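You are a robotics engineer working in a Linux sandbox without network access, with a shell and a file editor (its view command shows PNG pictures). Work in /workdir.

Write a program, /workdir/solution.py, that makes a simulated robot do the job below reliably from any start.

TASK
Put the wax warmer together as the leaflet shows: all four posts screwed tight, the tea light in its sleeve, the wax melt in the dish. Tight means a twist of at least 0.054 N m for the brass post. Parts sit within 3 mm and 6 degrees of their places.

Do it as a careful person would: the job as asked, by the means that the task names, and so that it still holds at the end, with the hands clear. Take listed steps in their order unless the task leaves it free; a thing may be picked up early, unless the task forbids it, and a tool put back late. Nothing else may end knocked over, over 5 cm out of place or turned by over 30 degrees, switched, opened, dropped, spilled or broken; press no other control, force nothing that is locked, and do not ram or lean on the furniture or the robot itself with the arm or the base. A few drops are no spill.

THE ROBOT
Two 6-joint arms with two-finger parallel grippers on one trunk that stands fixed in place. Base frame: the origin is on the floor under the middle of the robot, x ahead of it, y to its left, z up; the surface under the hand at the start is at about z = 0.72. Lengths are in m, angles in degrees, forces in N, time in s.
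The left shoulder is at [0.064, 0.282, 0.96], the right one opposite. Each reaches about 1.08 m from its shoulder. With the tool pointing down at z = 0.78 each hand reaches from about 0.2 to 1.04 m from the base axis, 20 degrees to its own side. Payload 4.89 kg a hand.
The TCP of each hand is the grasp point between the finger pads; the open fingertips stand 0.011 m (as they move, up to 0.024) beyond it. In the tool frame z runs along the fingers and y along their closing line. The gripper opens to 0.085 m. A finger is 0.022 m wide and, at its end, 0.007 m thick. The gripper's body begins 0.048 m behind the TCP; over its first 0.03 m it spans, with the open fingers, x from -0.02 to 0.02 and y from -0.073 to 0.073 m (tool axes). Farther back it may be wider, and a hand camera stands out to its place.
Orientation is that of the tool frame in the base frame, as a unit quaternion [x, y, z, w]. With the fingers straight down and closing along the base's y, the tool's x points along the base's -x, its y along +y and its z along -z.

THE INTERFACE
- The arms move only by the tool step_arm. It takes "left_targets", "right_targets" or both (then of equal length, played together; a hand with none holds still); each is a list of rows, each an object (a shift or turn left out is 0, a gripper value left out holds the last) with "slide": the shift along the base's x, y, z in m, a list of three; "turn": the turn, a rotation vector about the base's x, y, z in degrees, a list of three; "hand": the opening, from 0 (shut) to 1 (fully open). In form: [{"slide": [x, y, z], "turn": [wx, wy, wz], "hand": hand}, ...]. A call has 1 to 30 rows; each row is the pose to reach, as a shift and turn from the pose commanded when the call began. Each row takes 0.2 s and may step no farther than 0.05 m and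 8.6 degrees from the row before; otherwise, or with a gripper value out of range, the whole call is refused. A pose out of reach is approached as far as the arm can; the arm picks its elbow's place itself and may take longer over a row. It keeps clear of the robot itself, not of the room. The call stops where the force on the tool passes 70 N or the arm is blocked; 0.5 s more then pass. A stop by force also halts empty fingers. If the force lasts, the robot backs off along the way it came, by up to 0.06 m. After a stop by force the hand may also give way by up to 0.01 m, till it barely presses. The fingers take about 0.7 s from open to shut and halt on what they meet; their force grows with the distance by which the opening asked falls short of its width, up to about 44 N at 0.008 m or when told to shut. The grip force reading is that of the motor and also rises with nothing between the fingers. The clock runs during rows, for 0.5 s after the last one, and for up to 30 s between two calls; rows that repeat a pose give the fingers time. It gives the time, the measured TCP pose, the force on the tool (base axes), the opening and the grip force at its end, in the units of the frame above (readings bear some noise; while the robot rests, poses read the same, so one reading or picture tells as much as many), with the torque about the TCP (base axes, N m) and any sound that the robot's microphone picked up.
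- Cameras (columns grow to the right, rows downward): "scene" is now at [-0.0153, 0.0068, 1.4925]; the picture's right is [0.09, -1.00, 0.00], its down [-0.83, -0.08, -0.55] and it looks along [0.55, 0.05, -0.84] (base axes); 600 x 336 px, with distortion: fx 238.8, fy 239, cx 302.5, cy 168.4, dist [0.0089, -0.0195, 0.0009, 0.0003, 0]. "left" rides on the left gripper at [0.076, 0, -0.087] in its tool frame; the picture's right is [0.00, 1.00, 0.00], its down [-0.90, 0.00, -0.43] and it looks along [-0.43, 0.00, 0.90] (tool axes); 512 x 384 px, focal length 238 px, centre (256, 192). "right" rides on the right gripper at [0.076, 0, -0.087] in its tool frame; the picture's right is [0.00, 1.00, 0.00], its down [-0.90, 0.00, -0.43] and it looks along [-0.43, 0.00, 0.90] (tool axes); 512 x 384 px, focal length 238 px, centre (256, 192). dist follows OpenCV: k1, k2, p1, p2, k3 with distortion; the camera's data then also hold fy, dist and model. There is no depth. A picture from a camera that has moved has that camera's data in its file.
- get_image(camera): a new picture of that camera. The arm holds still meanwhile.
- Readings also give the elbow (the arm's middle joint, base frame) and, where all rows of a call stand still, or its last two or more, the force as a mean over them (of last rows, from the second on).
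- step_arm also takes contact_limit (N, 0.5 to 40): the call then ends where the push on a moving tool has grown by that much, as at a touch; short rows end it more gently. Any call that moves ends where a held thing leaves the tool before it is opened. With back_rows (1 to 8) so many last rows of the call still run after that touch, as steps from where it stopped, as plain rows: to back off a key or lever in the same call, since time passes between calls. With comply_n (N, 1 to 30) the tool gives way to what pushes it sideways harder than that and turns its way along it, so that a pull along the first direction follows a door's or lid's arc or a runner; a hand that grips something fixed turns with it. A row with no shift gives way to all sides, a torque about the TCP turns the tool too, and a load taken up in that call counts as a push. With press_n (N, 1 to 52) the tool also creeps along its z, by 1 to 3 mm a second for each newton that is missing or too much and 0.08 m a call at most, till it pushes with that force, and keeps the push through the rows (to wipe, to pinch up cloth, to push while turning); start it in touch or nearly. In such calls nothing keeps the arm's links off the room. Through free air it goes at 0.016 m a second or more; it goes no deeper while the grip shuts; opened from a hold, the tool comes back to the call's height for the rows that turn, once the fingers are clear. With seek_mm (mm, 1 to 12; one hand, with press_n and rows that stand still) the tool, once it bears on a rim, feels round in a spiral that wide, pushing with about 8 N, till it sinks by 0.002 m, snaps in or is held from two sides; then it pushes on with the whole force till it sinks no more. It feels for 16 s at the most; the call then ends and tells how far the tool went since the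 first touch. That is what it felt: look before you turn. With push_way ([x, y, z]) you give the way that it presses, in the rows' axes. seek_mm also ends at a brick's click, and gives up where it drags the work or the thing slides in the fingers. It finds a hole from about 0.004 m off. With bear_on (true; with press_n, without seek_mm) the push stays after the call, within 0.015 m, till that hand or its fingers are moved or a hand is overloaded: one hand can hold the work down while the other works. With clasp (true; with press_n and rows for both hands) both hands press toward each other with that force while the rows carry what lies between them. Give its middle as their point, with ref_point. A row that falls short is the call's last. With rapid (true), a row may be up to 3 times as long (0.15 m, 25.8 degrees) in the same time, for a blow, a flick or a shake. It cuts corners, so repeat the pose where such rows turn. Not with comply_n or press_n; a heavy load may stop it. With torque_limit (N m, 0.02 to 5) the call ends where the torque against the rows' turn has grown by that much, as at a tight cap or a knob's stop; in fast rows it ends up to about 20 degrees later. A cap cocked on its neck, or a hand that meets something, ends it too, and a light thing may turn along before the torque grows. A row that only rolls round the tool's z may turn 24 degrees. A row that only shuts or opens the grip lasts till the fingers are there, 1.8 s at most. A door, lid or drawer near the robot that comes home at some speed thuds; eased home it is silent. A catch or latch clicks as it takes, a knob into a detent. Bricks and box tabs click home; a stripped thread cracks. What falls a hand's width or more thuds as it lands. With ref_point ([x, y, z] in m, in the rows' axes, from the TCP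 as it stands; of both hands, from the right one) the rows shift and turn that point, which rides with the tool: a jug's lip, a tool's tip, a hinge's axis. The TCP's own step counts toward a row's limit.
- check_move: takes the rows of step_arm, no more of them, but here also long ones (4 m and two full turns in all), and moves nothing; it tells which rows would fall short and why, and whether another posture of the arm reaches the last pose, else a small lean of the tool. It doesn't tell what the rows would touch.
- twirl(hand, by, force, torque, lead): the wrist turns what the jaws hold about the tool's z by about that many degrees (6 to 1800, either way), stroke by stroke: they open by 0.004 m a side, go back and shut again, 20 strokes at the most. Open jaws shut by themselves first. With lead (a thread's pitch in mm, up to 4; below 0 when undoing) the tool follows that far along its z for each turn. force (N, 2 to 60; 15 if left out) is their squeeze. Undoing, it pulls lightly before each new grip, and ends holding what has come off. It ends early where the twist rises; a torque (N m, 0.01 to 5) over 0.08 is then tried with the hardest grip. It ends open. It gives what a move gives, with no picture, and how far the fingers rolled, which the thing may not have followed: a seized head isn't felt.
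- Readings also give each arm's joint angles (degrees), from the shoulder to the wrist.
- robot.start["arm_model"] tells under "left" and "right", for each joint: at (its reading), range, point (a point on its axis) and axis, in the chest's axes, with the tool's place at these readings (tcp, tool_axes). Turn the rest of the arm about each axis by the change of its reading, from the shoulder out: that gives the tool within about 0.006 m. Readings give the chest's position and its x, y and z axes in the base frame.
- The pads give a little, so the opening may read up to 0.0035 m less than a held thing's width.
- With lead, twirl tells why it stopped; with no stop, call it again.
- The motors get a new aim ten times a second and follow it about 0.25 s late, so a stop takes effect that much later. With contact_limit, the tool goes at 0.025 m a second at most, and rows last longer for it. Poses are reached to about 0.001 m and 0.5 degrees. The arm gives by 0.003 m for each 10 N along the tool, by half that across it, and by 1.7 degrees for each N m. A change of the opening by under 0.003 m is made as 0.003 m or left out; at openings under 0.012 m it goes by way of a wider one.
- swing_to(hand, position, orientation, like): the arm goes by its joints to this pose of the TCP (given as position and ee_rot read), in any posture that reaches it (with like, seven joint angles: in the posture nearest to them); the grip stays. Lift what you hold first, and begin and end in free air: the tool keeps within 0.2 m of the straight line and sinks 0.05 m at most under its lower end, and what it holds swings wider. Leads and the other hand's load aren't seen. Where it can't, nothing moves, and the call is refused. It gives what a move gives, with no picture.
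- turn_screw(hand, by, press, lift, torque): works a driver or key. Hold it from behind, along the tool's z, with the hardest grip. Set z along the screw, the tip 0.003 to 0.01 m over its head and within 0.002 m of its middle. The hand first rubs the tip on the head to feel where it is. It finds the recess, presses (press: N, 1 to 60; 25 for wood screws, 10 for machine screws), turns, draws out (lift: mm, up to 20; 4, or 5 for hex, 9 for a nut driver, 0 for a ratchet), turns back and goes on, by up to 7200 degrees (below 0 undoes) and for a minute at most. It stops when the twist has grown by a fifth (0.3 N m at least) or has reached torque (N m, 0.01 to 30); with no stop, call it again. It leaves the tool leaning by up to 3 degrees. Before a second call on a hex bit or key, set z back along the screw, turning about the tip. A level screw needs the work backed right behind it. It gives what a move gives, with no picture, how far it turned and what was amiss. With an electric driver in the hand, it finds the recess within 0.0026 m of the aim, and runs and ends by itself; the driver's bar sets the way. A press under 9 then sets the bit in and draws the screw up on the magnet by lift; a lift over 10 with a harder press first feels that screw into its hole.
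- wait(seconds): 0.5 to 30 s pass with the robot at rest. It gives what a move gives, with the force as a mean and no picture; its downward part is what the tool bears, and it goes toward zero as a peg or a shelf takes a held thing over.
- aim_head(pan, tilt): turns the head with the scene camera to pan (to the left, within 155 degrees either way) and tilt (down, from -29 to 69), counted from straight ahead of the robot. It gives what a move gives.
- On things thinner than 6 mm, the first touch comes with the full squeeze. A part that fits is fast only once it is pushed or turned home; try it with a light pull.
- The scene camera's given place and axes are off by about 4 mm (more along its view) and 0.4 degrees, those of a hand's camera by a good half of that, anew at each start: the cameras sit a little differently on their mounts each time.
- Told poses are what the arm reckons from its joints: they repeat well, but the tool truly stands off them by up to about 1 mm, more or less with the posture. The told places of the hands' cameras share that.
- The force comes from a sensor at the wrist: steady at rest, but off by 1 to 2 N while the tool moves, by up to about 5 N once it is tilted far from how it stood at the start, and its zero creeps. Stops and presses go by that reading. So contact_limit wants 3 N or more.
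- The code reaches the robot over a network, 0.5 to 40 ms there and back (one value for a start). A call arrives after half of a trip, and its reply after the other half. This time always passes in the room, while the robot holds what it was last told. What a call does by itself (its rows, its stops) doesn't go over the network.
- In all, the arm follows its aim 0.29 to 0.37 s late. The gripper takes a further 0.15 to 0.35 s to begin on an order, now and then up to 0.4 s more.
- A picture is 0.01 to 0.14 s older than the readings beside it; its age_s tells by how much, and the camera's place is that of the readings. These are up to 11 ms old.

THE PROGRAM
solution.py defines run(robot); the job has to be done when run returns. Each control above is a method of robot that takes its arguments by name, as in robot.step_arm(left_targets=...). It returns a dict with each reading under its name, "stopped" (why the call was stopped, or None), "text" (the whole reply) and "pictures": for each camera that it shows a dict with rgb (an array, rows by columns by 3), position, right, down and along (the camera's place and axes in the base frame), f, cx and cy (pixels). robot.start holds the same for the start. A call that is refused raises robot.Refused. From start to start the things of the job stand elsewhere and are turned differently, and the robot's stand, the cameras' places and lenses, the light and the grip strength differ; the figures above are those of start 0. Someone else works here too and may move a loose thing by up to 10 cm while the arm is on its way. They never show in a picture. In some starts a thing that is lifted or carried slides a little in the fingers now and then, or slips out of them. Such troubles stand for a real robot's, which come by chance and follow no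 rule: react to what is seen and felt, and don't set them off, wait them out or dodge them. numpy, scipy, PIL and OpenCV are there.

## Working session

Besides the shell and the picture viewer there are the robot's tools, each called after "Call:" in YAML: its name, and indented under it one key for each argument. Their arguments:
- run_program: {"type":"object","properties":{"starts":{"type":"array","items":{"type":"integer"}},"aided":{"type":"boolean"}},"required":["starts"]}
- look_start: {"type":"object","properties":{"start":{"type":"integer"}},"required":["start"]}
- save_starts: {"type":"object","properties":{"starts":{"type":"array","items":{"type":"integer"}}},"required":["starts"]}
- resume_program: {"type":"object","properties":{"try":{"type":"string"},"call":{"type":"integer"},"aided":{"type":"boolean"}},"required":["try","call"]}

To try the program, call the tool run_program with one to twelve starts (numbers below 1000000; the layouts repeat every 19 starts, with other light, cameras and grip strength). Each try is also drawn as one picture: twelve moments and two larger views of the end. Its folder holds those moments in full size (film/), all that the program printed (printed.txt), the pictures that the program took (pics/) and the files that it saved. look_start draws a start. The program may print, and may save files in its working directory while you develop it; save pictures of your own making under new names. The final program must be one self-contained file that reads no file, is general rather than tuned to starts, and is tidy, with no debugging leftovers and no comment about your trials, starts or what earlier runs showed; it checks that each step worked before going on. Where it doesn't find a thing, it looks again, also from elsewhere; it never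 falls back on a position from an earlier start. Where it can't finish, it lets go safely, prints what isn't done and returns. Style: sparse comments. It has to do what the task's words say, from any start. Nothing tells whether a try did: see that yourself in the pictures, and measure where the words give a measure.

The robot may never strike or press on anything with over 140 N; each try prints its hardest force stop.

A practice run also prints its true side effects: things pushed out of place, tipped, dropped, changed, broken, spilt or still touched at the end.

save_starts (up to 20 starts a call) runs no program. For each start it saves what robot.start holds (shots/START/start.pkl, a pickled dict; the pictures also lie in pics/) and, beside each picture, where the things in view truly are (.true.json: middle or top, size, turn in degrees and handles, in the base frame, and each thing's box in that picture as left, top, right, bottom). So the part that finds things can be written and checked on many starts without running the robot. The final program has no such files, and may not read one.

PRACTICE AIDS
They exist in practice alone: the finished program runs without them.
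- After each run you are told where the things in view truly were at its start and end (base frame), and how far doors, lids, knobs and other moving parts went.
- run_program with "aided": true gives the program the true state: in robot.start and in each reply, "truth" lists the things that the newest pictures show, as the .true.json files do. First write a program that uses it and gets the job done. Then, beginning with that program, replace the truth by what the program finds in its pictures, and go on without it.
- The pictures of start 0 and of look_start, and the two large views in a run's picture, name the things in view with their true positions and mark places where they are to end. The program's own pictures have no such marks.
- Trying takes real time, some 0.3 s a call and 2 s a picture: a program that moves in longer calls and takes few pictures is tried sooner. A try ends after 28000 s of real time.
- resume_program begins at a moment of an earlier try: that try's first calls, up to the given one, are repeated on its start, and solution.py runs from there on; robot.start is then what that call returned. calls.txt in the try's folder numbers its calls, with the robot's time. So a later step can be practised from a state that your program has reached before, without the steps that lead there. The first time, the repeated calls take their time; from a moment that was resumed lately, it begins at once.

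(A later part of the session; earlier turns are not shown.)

Call:
run_program:
  starts: [58,62,63,64,65,66,67,68,71,73,76,79]
  aided: true

```text
start 58: the program ran to its end; ended at 934 s after 484 calls; force stops 0; side effects: none; picture: runs/030_start58/film.png
truly, at the start (base frame, m): warmer base middle [0.42, -0.085, 0.733], turned -175.0 degrees; tea light middle [0.561, 0.176, 0.728], turned -86.0 degrees; amber glass sleeve middle [0.485, 0.036, 0.743], turned -173.0 degrees; top ring middle [0.566, -0.082, 0.727], turned -180.0 degrees; melt dish middle [0.53, -0.289, 0.732], turned 72.0 degrees; wax melt middle [0.473, 0.122, 0.73], turned -96.0 degrees; brass post middle [0.64, 0.337, 0.769], turned -90.0 degrees; brass post middle [0.64, 0.289, 0.769], turned -90.0 degrees; brass post middle [0.64, 0.241, 0.769], turned -90.0 degrees; brass post middle [0.64, 0.193, 0.769], turned -90.0 degrees; address label middle [0.618, -0.415, 0.795], turned -90.0 degrees; label feeder middle [0.656, -0.415, 0.757], turned -90.0 degrees; cedar candle tin middle [0.51, -0.41, 0.741], turned -90.0 degrees; wax melt box middle [0.425, -0.335, 0.736], turned -88.0 degrees; fig candle tin middle [0.51, -0.5, 0.741], turned -90.0 degrees; wax warmer leaflet middle [0.79, 0.108, 0.848], turned -88.0 degrees
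truly, at the end (base frame, m): warmer base middle [0.423, -0.084, 0.733], turned -176.0 degrees; tea light middle [0.422, -0.083, 0.748], turned -107.0 degrees; amber glass sleeve middle [0.423, -0.084, 0.763], turned 155.0 degrees; top ring middle [0.423, -0.083, 0.82], turned -177.0 degrees; melt dish middle [0.423, -0.084, 0.831], turned 125.0 degrees; wax melt middle [0.423, -0.083, 0.843], turned -122.0 degrees; brass post middle [0.449, -0.054, 0.778], turned 99.0 degrees; brass post middle [0.397, -0.114, 0.778], turned -117.0 degrees; brass post middle [0.393, -0.057, 0.778], turned -136.0 degrees; brass post middle [0.453, -0.11, 0.778], turned -102.0 degrees; wax melt box middle [0.425, -0.335, 0.736], turned -88.0 degrees; cedar candle tin middle [0.51, -0.41, 0.741], turned -90.0 degrees; address label middle [0.618, -0.415, 0.795], turned -90.0 degrees; wax warmer leaflet middle [0.79, 0.108, 0.848], turned -88.0 degrees
Trouble: the fingers met something on their way round the top ring.
The wax warmer is assembled.

start 62: the program ran to its end; ended at 1112 s after 520 calls; force stops 0; side effects: none; picture: runs/030_start62/film.png
truly, at the start (base frame, m): warmer base middle [0.449, 0.075, 0.733], turned 104.0 degrees; tea light middle [0.472, 0.299, 0.728], turned -153.0 degrees; amber glass sleeve middle [0.422, 0.198, 0.743], turned -75.0 degrees; top ring middle [0.528, -0.252, 0.727], turned 174.0 degrees; melt dish middle [0.521, -0.061, 0.732], turned 162.0 degrees; wax melt middle [0.4, -0.143, 0.73], turned -102.0 degrees; brass post middle [0.64, 0.287, 0.769], turned -90.0 degrees; brass post middle [0.64, 0.239, 0.769], turned -90.0 degrees; brass post middle [0.64, 0.191, 0.769], turned -90.0 degrees; brass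 post middle [0.64, 0.143, 0.769], turned -90.0 degrees; wax warmer leaflet middle [0.793, -0.006, 0.848], turned -92.0 degrees; address label middle [0.618, -0.465, 0.795], turned -90.0 degrees; wax melt box middle [0.425, -0.385, 0.736], turned -88.0 degrees; label feeder middle [0.656, -0.465, 0.757], turned -90.0 degrees; cedar candle tin middle [0.51, -0.46, 0.741], turned -90.0 degrees; knobbed pot lid middle [0.53, 0.6, 1.286], turned -15.0 degrees
truly, at the end (base frame, m): warmer base middle [0.407, -0.012, 0.733], turned 84.0 degrees; tea light middle [0.472, 0.299, 0.728], turned -153.0 degrees; amber glass sleeve middle [0.422, 0.198, 0.743], turned -75.0 degrees; top ring middle [0.528, -0.252, 0.727], turned 174.0 degrees; melt dish middle [0.521, -0.061, 0.732], turned 162.0 degrees; wax melt middle [0.4, -0.143, 0.73], turned -102.0 degrees; brass post middle [0.64, 0.287, 0.769], turned -90.0 degrees; brass post middle [0.64, 0.239, 0.769], turned -90.0 degrees; brass post middle [0.64, 0.191, 0.769], turned -90.0 degrees; brass post middle [0.432, -0.043, 0.781], turned -131.0 degrees; wax warmer leaflet middle [0.793, -0.006, 0.848], turned -92.0 degrees; wax melt box middle [0.425, -0.385, 0.736], turned -88.0 degrees
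Trouble: the post does not go in.
Trouble: the post is not to be seen.
Trouble: the post is not to be seen.
Trouble: the post is not to be seen.
Trouble: the post is not to be seen.
Trouble: the post is not to be seen.
Trouble: the post is not to be seen.
Trouble: the post is not to be seen.
Trouble: the post is not to be seen.
Trouble: the post is not to be seen.
Gave up (too many tries). Not done: 4 of the posts, tea light, sleeve, top ring, dish, wax melt.

start 63: the program ran to its end; ended at 442 s after 211 calls; force stops 0; side effects: none; picture: runs/030_start63/film.png
truly, at the start (base frame, m): warmer base middle [0.588, 0.067, 0.733], turned -41.0 degrees; tea light middle [0.511, 0.344, 0.728], turned 36.0 degrees; amber glass sleeve middle [0.502, 0.203, 0.743], turned -41.0 degrees; top ring middle [0.555, -0.139, 0.727], turned -84.0 degrees; melt dish middle [0.432, -0.009, 0.732], turned 163.0 degrees; wax melt middle [0.428, -0.111, 0.73], turned -50.0 degrees; brass post middle [0.64, 0.337, 0.769], turned -90.0 degrees; brass post middle [0.64, 0.289, 0.769], turned -90.0 degrees; brass post middle [0.64, 0.241, 0.769], turned -90.0 degrees; brass post middle [0.64, 0.193, 0.769], turned -90.0 degrees; wax warmer leaflet middle [0.797, 0.08, 0.848], turned -89.0 degrees; wax melt box middle [0.425, -0.335, 0.736], turned -88.0 degrees; address label middle [0.618, -0.415, 0.795], turned -90.0 degrees; cedar candle tin middle [0.51, -0.41, 0.741], turned -90.0 degrees; lid middle [0.58, 0.703, 0.929], turned -90.0 degrees; label feeder middle [0.656, -0.415, 0.757], turned -90.0 degrees
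truly, at the end (base frame, m): warmer base middle [0.588, 0.067, 0.733], turned -41.0 degrees; tea light middle [0.511, 0.344, 0.728], turned 36.0 degrees; amber glass sleeve middle [0.502, 0.203, 0.743], turned -41.0 degrees; top ring middle [0.555, -0.139, 0.727], turned -84.0 degrees; melt dish middle [0.432, -0.009, 0.732], turned 163.0 degrees; wax melt middle [0.428, -0.111, 0.73], turned -50.0 degrees; brass post middle [0.64, 0.337, 0.769], turned -90.0 degrees; brass post middle [0.64, 0.289, 0.769], turned -90.0 degrees; brass post middle [0.64, 0.241, 0.769], turned -90.0 degrees; brass post middle [0.706, 0.139, 0.726], turned 0.0 degrees; wax warmer leaflet middle [0.806, 0.079, 0.848], turned -90.0 degrees
Trouble: stopped in row 5 (right hand): the held thing left the tool; the commanded pose is now the measured one.
Trouble: the fingers met something on their way round the post.
Trouble: the fingers met something on their way round the post.
Trouble: the fingers met something on their way round the post.
Trouble: the fingers met something on their way round the post.
Trouble: the fingers met something on their way round the post.
Trouble: the fingers met something on their way round the post.
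Trouble: the fingers met something on their way round the post.
Trouble: the fingers did not close on the post.
Trouble: the fingers did not close on the post.
Gave up (too many tries). Not done: 4 of the posts, tea light, sleeve, top ring, dish, wax melt.

start 64: the program ran to its end; ended at 1066 s after 546 calls; force stops 0; side effects: none; picture: runs/030_start64/film.png
truly, at the start (base frame, m): warmer base middle [0.563, 0.121, 0.733], turned -28.0 degrees; tea light middle [0.609, 0.265, 0.728], turned 42.0 degrees; amber glass sleeve middle [0.689, 0.177, 0.743], turned 117.0 degrees; top ring middle [0.703, -0.058, 0.727], turned -77.0 degrees; melt dish middle [0.585, -0.163, 0.732], turned -48.0 degrees; wax melt middle [0.682, -0.157, 0.73], turned 77.0 degrees; brass post middle [0.79, 0.287, 0.769], turned -90.0 degrees; brass post middle [0.79, 0.239, 0.769], turned -90.0 degrees; brass post middle [0.79, 0.191, 0.769], turned -90.0 degrees; brass post middle [0.79, 0.143, 0.769], turned -90.0 degrees; wax melt box middle [0.575, -0.385, 0.736], turned -88.0 degrees; wax warmer leaflet middle [0.936, -0.066, 0.848], turned -93.0 degrees; brown apron middle [0.48, 0.679, 0.74], its own corners [[0.461, 0.911, 0.435], [0.474, 0.445, 0.435], [0.499, 0.429, 0.494], [0.496, 0.936, 0.491]], 7% lying open; pigment jar middle [0.73, 0.653, 0.884], turned -90.0 degrees
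truly, at the end (base frame, m): warmer base middle [0.562, 0.123, 0.733], turned -27.0 degrees; tea light middle [0.561, 0.123, 0.748], turned 16.0 degrees; amber glass sleeve middle [0.562, 0.123, 0.763], turned 106.0 degrees; top ring middle [0.562, 0.122, 0.82], turned -27.0 degrees; melt dish middle [0.562, 0.122, 0.831], turned -24.0 degrees; wax melt middle [0.563, 0.123, 0.843], turned 34.0 degrees; brass post middle [0.524, 0.11, 0.778], turned -124.0 degrees; brass post middle [0.549, 0.161, 0.778], turned -137.0 degrees; brass post middle [0.574, 0.085, 0.778], turned -98.0 degrees; brass post middle [0.6, 0.135, 0.778], turned -106.0 degrees
Trouble: the post has left the fingers.
Trouble: the dish has left the fingers.
Trouble: stopped in row 10 (right hand): the held thing left the tool; the commanded pose is now the measured one.
Trouble: stopped in row 15 (right hand): the held thing left the tool; the commanded pose is now the measured one.
The wax warmer is assembled.

start 65: the program ran to its end; ended at 829 s after 418 calls; force stops 0; side effects: none; picture: runs/030_start65/film.png
truly, at the start (base frame, m): warmer base middle [0.519, -0.181, 0.733], turned 149.0 degrees; tea light middle [0.5, 0.337, 0.728], turned -146.0 degrees; amber glass sleeve middle [0.677, -0.04, 0.743], turned -55.0 degrees; top ring middle [0.672, -0.185, 0.727], turned -91.0 degrees; melt dish middle [0.557, 0.067, 0.732], turned 94.0 degrees; wax melt middle [0.598, -0.072, 0.73], turned 91.0 degrees; brass post middle [0.69, 0.337, 0.769], turned -90.0 degrees; brass post middle [0.69, 0.289, 0.769], turned -90.0 degrees; brass post middle [0.69, 0.241, 0.769], turned -90.0 degrees; brass post middle [0.69, 0.193, 0.769], turned -90.0 degrees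; address label middle [0.668, -0.415, 0.795], turned -90.0 degrees; wax melt box middle [0.475, -0.335, 0.736], turned -88.0 degrees; cedar candle tin middle [0.56, -0.41, 0.741], turned -90.0 degrees; label feeder middle [0.706, -0.415, 0.757], turned -90.0 degrees; wax warmer leaflet middle [0.846, 0.065, 0.848], turned -90.0 degrees; tea light box middle [0.46, -0.47, 0.738], turned -88.0 degrees
truly, at the end (base frame, m): warmer base middle [0.519, -0.18, 0.733], turned 147.0 degrees; tea light middle [0.518, -0.18, 0.748], turned -144.0 degrees; amber glass sleeve middle [0.519, -0.18, 0.763], turned -18.0 degrees; top ring middle [0.519, -0.179, 0.82], turned -33.0 degrees; melt dish middle [0.518, -0.179, 0.831], turned 121.0 degrees; wax melt middle [0.519, -0.179, 0.843], turned 53.0 degrees; brass post middle [0.48, -0.188, 0.778], turned -111.0 degrees; brass post middle [0.511, -0.141, 0.778], turned -141.0 degrees; brass post middle [0.527, -0.219, 0.778], turned -102.0 degrees; brass post middle [0.558, -0.172, 0.778], turned -111.0 degrees; wax melt box middle [0.475, -0.335, 0.736], turned -88.0 degrees; cedar candle tin middle [0.56, -0.41, 0.741], turned -90.0 degrees; address label middle [0.668, -0.415, 0.795], turned -90.0 degrees; label feeder middle [0.706, -0.415, 0.757], turned -90.0 degrees; tea light box middle [0.46, -0.47, 0.738], turned -88.0 degrees; fig candle tin middle [0.56, -0.5, 0.741], turned -90.0 degrees
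The wax warmer is assembled.

start 66: the program ran to its end; ended at 845 s after 441 calls; force stops 0; side effects: none; picture: runs/030_start66/film.png
truly, at the start (base frame, m): warmer base middle [0.578, -0.019, 0.733], turned 13.0 degrees; tea light middle [0.399, 0.306, 0.728], turned 31.0 degrees; amber glass sleeve middle [0.561, 0.165, 0.743], turned 163.0 degrees; top ring middle [0.589, -0.184, 0.727], turned 8.0 degrees; melt dish middle [0.392, -0.117, 0.732], turned 81.0 degrees; wax melt middle [0.451, -0.009, 0.73], turned -17.0 degrees; brass post middle [0.64, 0.287, 0.769], turned -90.0 degrees; brass post middle [0.64, 0.239, 0.769], turned -90.0 degrees; brass post middle [0.64, 0.191, 0.769], turned -90.0 degrees; brass post middle [0.64, 0.143, 0.769], turned -90.0 degrees; brown apron middle [0.33, 0.679, 0.74], its own corners [[0.311, 0.911, 0.435], [0.324, 0.445, 0.435], [0.349, 0.429, 0.494], [0.346, 0.936, 0.491]], 7% lying open; lid middle [0.58, 0.653, 0.929], turned -90.0 degrees; wax warmer leaflet middle [0.784, -0.003, 0.848], turned -86.0 degrees; pigment jar middle [0.58, 0.653, 0.884], turned -90.0 degrees; wax melt box middle [0.425, -0.385, 0.736], turned -88.0 degrees; address label middle [0.618, -0.465, 0.795], turned -90.0 degrees
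truly, at the end (base frame, m): warmer base middle [0.579, -0.018, 0.733], turned 12.0 degrees; tea light middle [0.578, -0.018, 0.748], turned -7.0 degrees; amber glass sleeve middle [0.578, -0.018, 0.763], turned 160.0 degrees; top ring middle [0.579, -0.018, 0.82], turned 13.0 degrees; melt dish middle [0.579, -0.018, 0.831], turned 69.0 degrees; wax melt middle [0.58, -0.018, 0.843], turned -39.0 degrees; brass post middle [0.545, 0.003, 0.778], turned -148.0 degrees; brass post middle [0.557, -0.052, 0.778], turned -137.0 degrees; wax warmer leaflet middle [0.784, -0.003, 0.848], turned -86.0 degrees
The wax warmer is assembled.

start 67: the program ran to its end; ended at 830 s after 452 calls; force stops 0; side effects: none; picture: runs/030_start67/film.png
truly, at the start (base frame, m): warmer base middle [0.555, -0.08, 0.733], turned 156.0 degrees; tea light middle [0.515, 0.132, 0.728], turned 171.0 degrees; amber glass sleeve middle [0.508, 0.245, 0.743], turned 70.0 degrees; top ring middle [0.713, -0.084, 0.727], turned -3.0 degrees; melt dish middle [0.652, 0.06, 0.732], turned -76.0 degrees; wax melt middle [0.662, -0.253, 0.73], turned 26.0 degrees; brass post middle [0.74, 0.287, 0.769], turned -90.0 degrees; brass post middle [0.74, 0.239, 0.769], turned -90.0 degrees; brass post middle [0.74, 0.191, 0.769], turned -90.0 degrees; brass post middle [0.74, 0.143, 0.769], turned -90.0 degrees; wax melt box middle [0.525, -0.385, 0.736], turned -88.0 degrees; cedar candle tin middle [0.61, -0.46, 0.741], turned -90.0 degrees; wax warmer leaflet middle [0.896, 0.015, 0.848], turned -90.0 degrees; address label middle [0.718, -0.465, 0.795], turned -90.0 degrees; knobbed pot lid middle [0.63, 0.6, 1.286], turned -15.0 degrees; lid middle [0.68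, 0.653, 0.929], turned -90.0 degrees
truly, at the end (base frame, m): warmer base middle [0.558, -0.08, 0.733], turned 158.0 degrees; tea light middle [0.558, -0.08, 0.748], turned -171.0 degrees; amber glass sleeve middle [0.558, -0.081, 0.763], turned 107.0 degrees; top ring middle [0.558, -0.08, 0.82], turned -22.0 degrees; melt dish middle [0.557, -0.079, 0.831], turned -107.0 degrees; wax melt middle [0.558, -0.08, 0.843], turned 0.0 degrees; brass post middle [0.521, -0.095, 0.778], turned -97.0 degrees; brass post middle [0.543, -0.043, 0.778], turned -132.0 degrees; brass post middle [0.573, -0.117, 0.778], turned -92.0 degrees; brass post middle [0.595, -0.064, 0.778], turned -107.0 degrees; wax warmer leaflet middle [0.896, 0.015, 0.848], turned -90.0 degrees; wax melt box middle [0.525, -0.385, 0.736], turned -88.0 degrees
The wax warmer is assembled.

start 68: the program ran to its end; ended at 863 s after 455 calls; force stops 0; side effects: none; picture: runs/030_start68/film.png
truly, at the start (base frame, m): warmer base middle [0.546, 0.136, 0.733], turned -110.0 degrees; tea light middle [0.713, 0.393, 0.728], turned -89.0 degrees; amber glass sleeve middle [0.515, 0.344, 0.743], turned -94.0 degrees; top ring middle [0.568, -0.02, 0.727], turned -86.0 degrees; melt dish middle [0.428, -0.147, 0.732], turned -114.0 degrees; wax melt middle [0.412, -0.06, 0.73], turned 147.0 degrees; brass post middle [0.64, 0.387, 0.769], turned -90.0 degrees; brass post middle [0.64, 0.339, 0.769], turned -90.0 degrees; brass post middle [0.64, 0.291, 0.769], turned -90.0 degrees; brass post middle [0.64, 0.243, 0.769], turned -90.0 degrees; wax warmer leaflet middle [0.792, 0.144, 0.848], turned -88.0 degrees; lid middle [0.58, 0.753, 0.929], turned -90.0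 degrees; pigment jar middle [0.58, 0.753, 0.884], turned -90.0 degrees
truly, at the end (base frame, m): warmer base middle [0.546, 0.139, 0.733], turned -111.0 degrees; tea light middle [0.546, 0.139, 0.748], turned -104.0 degrees; amber glass sleeve middle [0.546, 0.139, 0.763], turned -55.0 degrees; top ring middle [0.547, 0.138, 0.82], turned -112.0 degrees; melt dish middle [0.546, 0.138, 0.831], turned -96.0 degrees; wax melt middle [0.546, 0.138, 0.843], turned -175.0 degrees; brass post middle [0.51, 0.123, 0.778], turned -99.0 degrees; brass post middle [0.53, 0.175, 0.778], turned -127.0 degrees; brass post middle [0.562, 0.102, 0.778], turned -117.0 degrees; wax warmer leaflet middle [0.794, 0.139, 0.848], turned -88.0 degrees
The wax warmer is assembled.

start 71: the program ran to its end; ended at 101 s after 40 calls; force stops 0; side effects: none; picture: runs/030_start71/film.png
truly, at the start (base frame, m): warmer base middle [0.398, 0.077, 0.733], turned -70.0 degrees; tea light middle [0.676, 0.255, 0.728], turned -127.0 degrees; amber glass sleeve middle [0.48, 0.231, 0.743], turned 174.0 degrees; top ring middle [0.441, -0.257, 0.727], turned -162.0 degrees; melt dish middle [0.54, -0.141, 0.732], turned 170.0 degrees; wax melt middle [0.411, -0.148, 0.73], turned -49.0 degrees; brass post middle [0.59, 0.287, 0.769], turned -90.0 degrees; brass post middle [0.59, 0.239, 0.769], turned -90.0 degrees; brass post middle [0.59, 0.191, 0.769], turned -90.0 degrees; brass post middle [0.59, 0.143, 0.769], turned -90.0 degrees; wax warmer leaflet middle [0.731, -0.022, 0.848], turned -95.0 degrees
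truly, at the end (base frame, m): warmer base middle [0.398, 0.077, 0.733], turned -70.0 degrees; tea light middle [0.676, 0.255, 0.728], turned -127.0 degrees; amber glass sleeve middle [0.48, 0.231, 0.743], turned 174.0 degrees; top ring middle [0.441, -0.257, 0.727], turned -162.0 degrees; melt dish middle [0.54, -0.141, 0.732], turned 170.0 degrees; wax melt middle [0.411, -0.148, 0.73], turned -49.0 degrees; brass post middle [0.59, 0.287, 0.769], turned -90.0 degrees; brass post middle [0.59, 0.239, 0.769], turned -90.0 degrees; brass post middle [0.59, 0.191, 0.769], turned -90.0 degrees; brass post middle [0.59, 0.143, 0.769], turned -90.0 degrees; wax warmer leaflet middle [0.731, -0.022, 0.848], turned -95.0 degrees; knobbed pot lid middle [0.48, 0.6, 1.286], turned -15.0 degrees
Gave up (the base is not to be seen). Not done: 4 of the posts, tea light, sleeve, top ring, dish, wax melt.

start 73: the program ran to its end; ended at 818 s after 430 calls; force stops 0; side effects: none; picture: runs/030_start73/film.png
truly, at the start (base frame, m): warmer base middle [0.655, 0.055, 0.733], turned -160.0 degrees; tea light middle [0.528, 0.096, 0.728], turned -176.0 degrees; amber glass sleeve middle [0.583, 0.222, 0.743], turned -4.0 degrees; top ring middle [0.645, -0.28, 0.727], turned -47.0 degrees; melt dish middle [0.478, -0.096, 0.732], turned 26.0 degrees; wax melt middle [0.527, -0.3, 0.73], turned -86.0 degrees; brass post middle [0.69, 0.287, 0.769], turned -90.0 degrees; brass post middle [0.69, 0.239, 0.769], turned -90.0 degrees; brass post middle [0.69, 0.191, 0.769], turned -90.0 degrees; brass post middle [0.69, 0.143, 0.769], turned -90.0 degrees; wax warmer leaflet middle [0.846, 0.015, 0.848], turned -90.0 degrees; address label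 middle [0.668, -0.465, 0.795], turned -90.0 degrees; label feeder middle [0.706, -0.465, 0.757], turned -90.0 degrees; wax melt box middle [0.475, -0.385, 0.736], turned -88.0 degrees; cedar candle tin middle [0.56, -0.46, 0.741], turned -90.0 degrees
truly, at the end (base frame, m): warmer base middle [0.655, 0.056, 0.733], turned -161.0 degrees; tea light middle [0.655, 0.056, 0.748], turned 172.0 degrees; amber glass sleeve middle [0.655, 0.056, 0.763], turned -15.0 degrees; top ring middle [0.655, 0.055, 0.82], turned -72.0 degrees; melt dish middle [0.655, 0.055, 0.831], turned 24.0 degrees; wax melt middle [0.655, 0.056, 0.843], turned -107.0 degrees; brass post middle [0.619, 0.073, 0.778], turned -141.0 degrees; brass post middle [0.672, 0.092, 0.778], turned 179.0 degrees; brass post middle [0.637, 0.02, 0.778], turned -131.0 degrees; brass post middle [0.691, 0.038, 0.778], turned -122.0 degrees; wax warmer leaflet middle [0.846, 0.015, 0.848], turned -90.0 degrees
The wax warmer is assembled.

start 76: the program ran to its end; ended at 806 s after 454 calls; force stops 0; side effects: none; picture: runs/030_start76/film.png
truly, at the start (base frame, m): warmer base middle [0.434, 0.095, 0.733], turned -151.0 degrees; tea light middle [0.506, 0.206, 0.728], turned -92.0 degrees; amber glass sleeve middle [0.428, 0.34, 0.743], turned 150.0 degrees; top ring middle [0.433, -0.129, 0.727], turned 106.0 degrees; melt dish middle [0.465, -0.252, 0.732], turned 168.0 degrees; wax melt middle [0.554, -0.022, 0.73], turned -80.0 degrees; brass post middle [0.59, 0.337, 0.769], turned -90.0 degrees; brass post middle [0.59, 0.289, 0.769], turned -90.0 degrees; brass post middle [0.59, 0.241, 0.769], turned -90.0 degrees; brass post middle [0.59, 0.193,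 0.769], turned -90.0 degrees; wax warmer leaflet middle [0.724, 0.145, 0.848], turned -94.0 degrees; pigment jar middle [0.53, 0.703, 0.884], turned -90.0 degrees; address label middle [0.568, -0.415, 0.795], turned -90.0 degrees
truly, at the end (base frame, m): warmer base middle [0.435, 0.096, 0.733], turned -150.0 degrees; tea light middle [0.435, 0.096, 0.748], turned -67.0 degrees; amber glass sleeve middle [0.434, 0.096, 0.763], turned 126.0 degrees; top ring middle [0.435, 0.095, 0.82], turned 119.0 degrees; melt dish middle [0.435, 0.096, 0.831], turned -168.0 degrees; wax melt middle [0.435, 0.095, 0.843], turned -46.0 degrees; brass post middle [0.396, 0.106, 0.778], turned -135.0 degrees; brass post middle [0.445, 0.135, 0.778], turned -170.0 degrees; brass post middle [0.424, 0.057, 0.778], turned -130.0 degrees; brass post middle [0.473, 0.085, 0.778], turned -111.0 degrees; wax warmer leaflet middle [0.724, 0.145, 0.848], turned -94.0 degrees
The wax warmer is assembled.

start 79: the program ran to its end; ended at 905 s after 469 calls; force stops 0; side effects: none; picture: runs/030_start79/film.png
truly, at the start (base frame, m): warmer base middle [0.475, 0.048, 0.733], turned 87.0 degrees; tea light middle [0.588, 0.142, 0.728], turned 49.0 degrees; amber glass sleeve middle [0.749, 0.313, 0.743], turned -121.0 degrees; top ring middle [0.516, -0.155, 0.727], turned 19.0 degrees; melt dish middle [0.598, 0.039, 0.732], turned 49.0 degrees; wax melt middle [0.367, -0.155, 0.73], turned 6.0 degrees; brass post middle [0.64, 0.287, 0.769], turned -90.0 degrees; brass post middle [0.64, 0.239, 0.769], turned -90.0 degrees; brass post middle [0.64, 0.191, 0.769], turned -90.0 degrees; brass post middle [0.64, 0.143, 0.769], turned -90.0 degrees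; wax warmer leaflet middle [0.797, 0.015, 0.848], turned -91.0 degrees; address label middle [0.618, -0.465, 0.795], turned -90.0 degrees; wax melt box middle [0.425, -0.385, 0.736], turned -88.0 degrees; label feeder middle [0.656, -0.465, 0.757], turned -90.0 degrees; cedar candle tin middle [0.51, -0.46, 0.741], turned -90.0 degrees; lid middle [0.58, 0.653, 0.929], turned -90.0 degrees
truly, at the end (base frame, m): warmer base middle [0.474, 0.054, 0.733], turned 81.0 degrees; tea light middle [0.474, 0.054, 0.748], turned 40.0 degrees; amber glass sleeve middle [0.475, 0.054, 0.763], turned -148.0 degrees; top ring middle [0.474, 0.054, 0.82], turned -10.0 degrees; melt dish middle [0.474, 0.054, 0.831], turned -5.0 degrees; wax melt middle [0.475, 0.054, 0.843], turned -23.0 degrees; brass post middle [0.442, 0.03, 0.778], turned -93.0 degrees; brass post middle [0.451, 0.086, 0.778], turned -118.0 degrees; brass post middle [0.498, 0.021, 0.778], turned -78.0 degrees; brass post middle [0.507, 0.077, 0.778], turned -130.0 degrees; wax warmer leaflet middle [0.797, 0.015, 0.848], turned -91.0 degrees
The wax warmer is assembled.
```

```bash
cd /workdir; ls runs | tail -15; python3 dev/ev.py runs/030_* | head -150; wc -l dev/p*.py
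```

```text
027_start49
028_start3
029_start49
030_start58
030_start62
030_start63
030_start64
030_start65
030_start66
030_start67
030_start68
030_start71
030_start73
030_start76
030_start79
== runs/030_start58
 P087 ~-4 P090 ~-4 P088 P088 OK:tea,2.1 OK:sleeve,0.2 <705 the fingers met something on their way round the top ring.> {3 s0.84 z719 t0/0 e0.4} {3 s0.90 z719 t0/0 e0.4} OK:top,0.7 OK:dish,0.5 OK:wax,0.5 <931 The wax warmer is assembled.>
== runs/030_start62
 ~0 ~-0 ~-1 ~-1 ~-0 ~-1 ~-0 ~-1 ~-1 ~-1 <209 the post does not go in.> DOWN {None} {None} {None} {None} {None} <316 the post is not to be seen.> {None} {None} {None} {None} {None} <415 the post is not to be seen.> {None} {None} {None} {None} {None} <514 the post is not to be seen.> {None} {None} {None} {None} {None} <612 the post is not to be seen.> {None} {None} {None} {None} {None} <709 the post is not to be seen.> {None} {None} {None} {None} {None} <808 the post is not to be seen.> {None} {None} {None} {None} {None} <908 the post is not to be seen.> {None} {None} {None} {None} {None} <1008 the post is not to be seen.> {None} {None} {None} {None} {None} <1108 the post is not to be seen.> <1108 Gave up (too many tries). Not done: 4 of the posts, tea ligh>
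== runs/030_start63
 <63 STOP stopped in row 5 (right hand): the held thing left the tool; the comm> <65 stopped in row 5 (right hand): the held thing left the tool;> {3 s0.53 z724 t90/90 e1.6} {3 s0.57 z725 t90/90 e0.8} <119 the fingers met something on their way round the post.> {3 s0.59 z724 t90/90 e1.2} <157 the fingers met something on their way round the post.> {3 s0.57 z724 t90/90 e1.3} <196 the fingers met something on their way round the post.> {3 s0.56 z724 t90/90 e1.2} <235 the fingers met something on their way round the post.> {3 s0.51 z724 t90/90 e1.3} <273 the fingers met something on their way round the post.> {3 s0.53 z724 t90/90 e1.2} <311 the fingers met something on their way round the post.> {3 s0.53 z724 t90/90 e1.2} <350 the fingers met something on their way round the post.> {3 s0.47 z721 t76/90 e6.2} <393 the fingers did not close on the post.> {3 s0.41 z720 t74/90 e6.5} <437 the fingers did not close on the post.> <437 Gave up (too many tries). Not done: 4 of the posts, tea ligh>
== runs/030_start64
 P090 ~-5 P087 P093 <429 STOP stopped in row 6 (right hand): the held thing left the tool; the comm> <430 the post has left the fingers.> {3 s0.64 z723 t3/4 e0.4} P092 OK:tea,0.3 OK:sleeve,0.2 ~-3 ~-9 OK:top,0.9 <786 STOP stopped in row 6 (right hand): the held thing left the tool; the comm> <788 the dish has left the fingers.> {3 s0.97 z720 t0/0 e0.7} <840 heard: thud> <840 STOP stopped in row 10 (right hand): the held thing left the tool; the com> <842 stopped in row 10 (right hand): the held thing left the tool> {3 s0.96 z720 t0/0 e0.4} {3 s0.98 z720 t0/0 e0.6} OK:dish,0.1 <975 heard: thud> <975 STOP stopped in row 15 (right hand): the held thing left the tool; the com> <978 stopped in row 15 (right hand): the held thing left the tool> {3 s0.78 z720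 t1/0 e0.3} OK:wax,0.8 <1062 The wax warmer is assembled.>
== runs/030_start65
 ~-3 P097 P097 ~-4 P088 P098 OK:tea,1.6 OK:sleeve,0.6 OK:top,0.7 OK:dish,0.7 OK:wax,0.3 <826 The wax warmer is assembled.>
== runs/030_start66
 ~-3 P087 P107 P090 P098 OK:tea,1.3 OK:sleeve,0.9 OK:top,0.7 OK:dish,0.3 OK:wax,0.8 <842 The wax warmer is assembled.>
== runs/030_start67
 ~-4 P088 ~-4 P090 P073 P090 OK:tea,1.1 OK:sleeve,0.8 OK:top,0.7 OK:dish,0.8 OK:wax,0.4 <827 The wax warmer is assembled.>
== runs/030_start68
 P088 P088 ~-4 P090 ~-4 P100 DOWN {3 s0.76 z719 t2/0 e1.1} OK:tea,1.3 OK:sleeve,0.1 OK:top,0.8 OK:dish,0.8 OK:wax,0.2 <860 The wax warmer is assembled.>
== runs/030_start71
 <95 Gave up (the base is not to be seen). Not done: 4 of the pos>
== runs/030_start73
 ~-4 P110 P090 P103 P095 OK:tea,0.7 OK:sleeve,0.4 OK:top,0.6 OK:dish,0.7 OK:wax,0.6 <814 The wax warmer is assembled.>
== runs/030_start76
 ~-3 P087 P108 P092 P095 OK:tea,0.6 OK:sleeve,0.6 OK:top,0.3 OK:dish,0.4 OK:wax,0.4 <803 The wax warmer is assembled.>
== runs/030_start79
 ~-4 P097 P092 ~-3 P088 P087 OK:tea,1.3 DOWN {3 s0.88 z719 t0/0 e0.9} OK:sleeve,0.7 OK:top,0.9 OK:dish,0.4 OK:wax,0.4 <902 The wax warmer is assembled.>
  157 dev/p1_core.py
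  260 dev/p2_see.py
  212 dev/p3_arm.py
  200 dev/p4_bench.py
  581 dev/p5_job.py
    6 dev/park.py
   10 dev/pk.py
 1426 total
```

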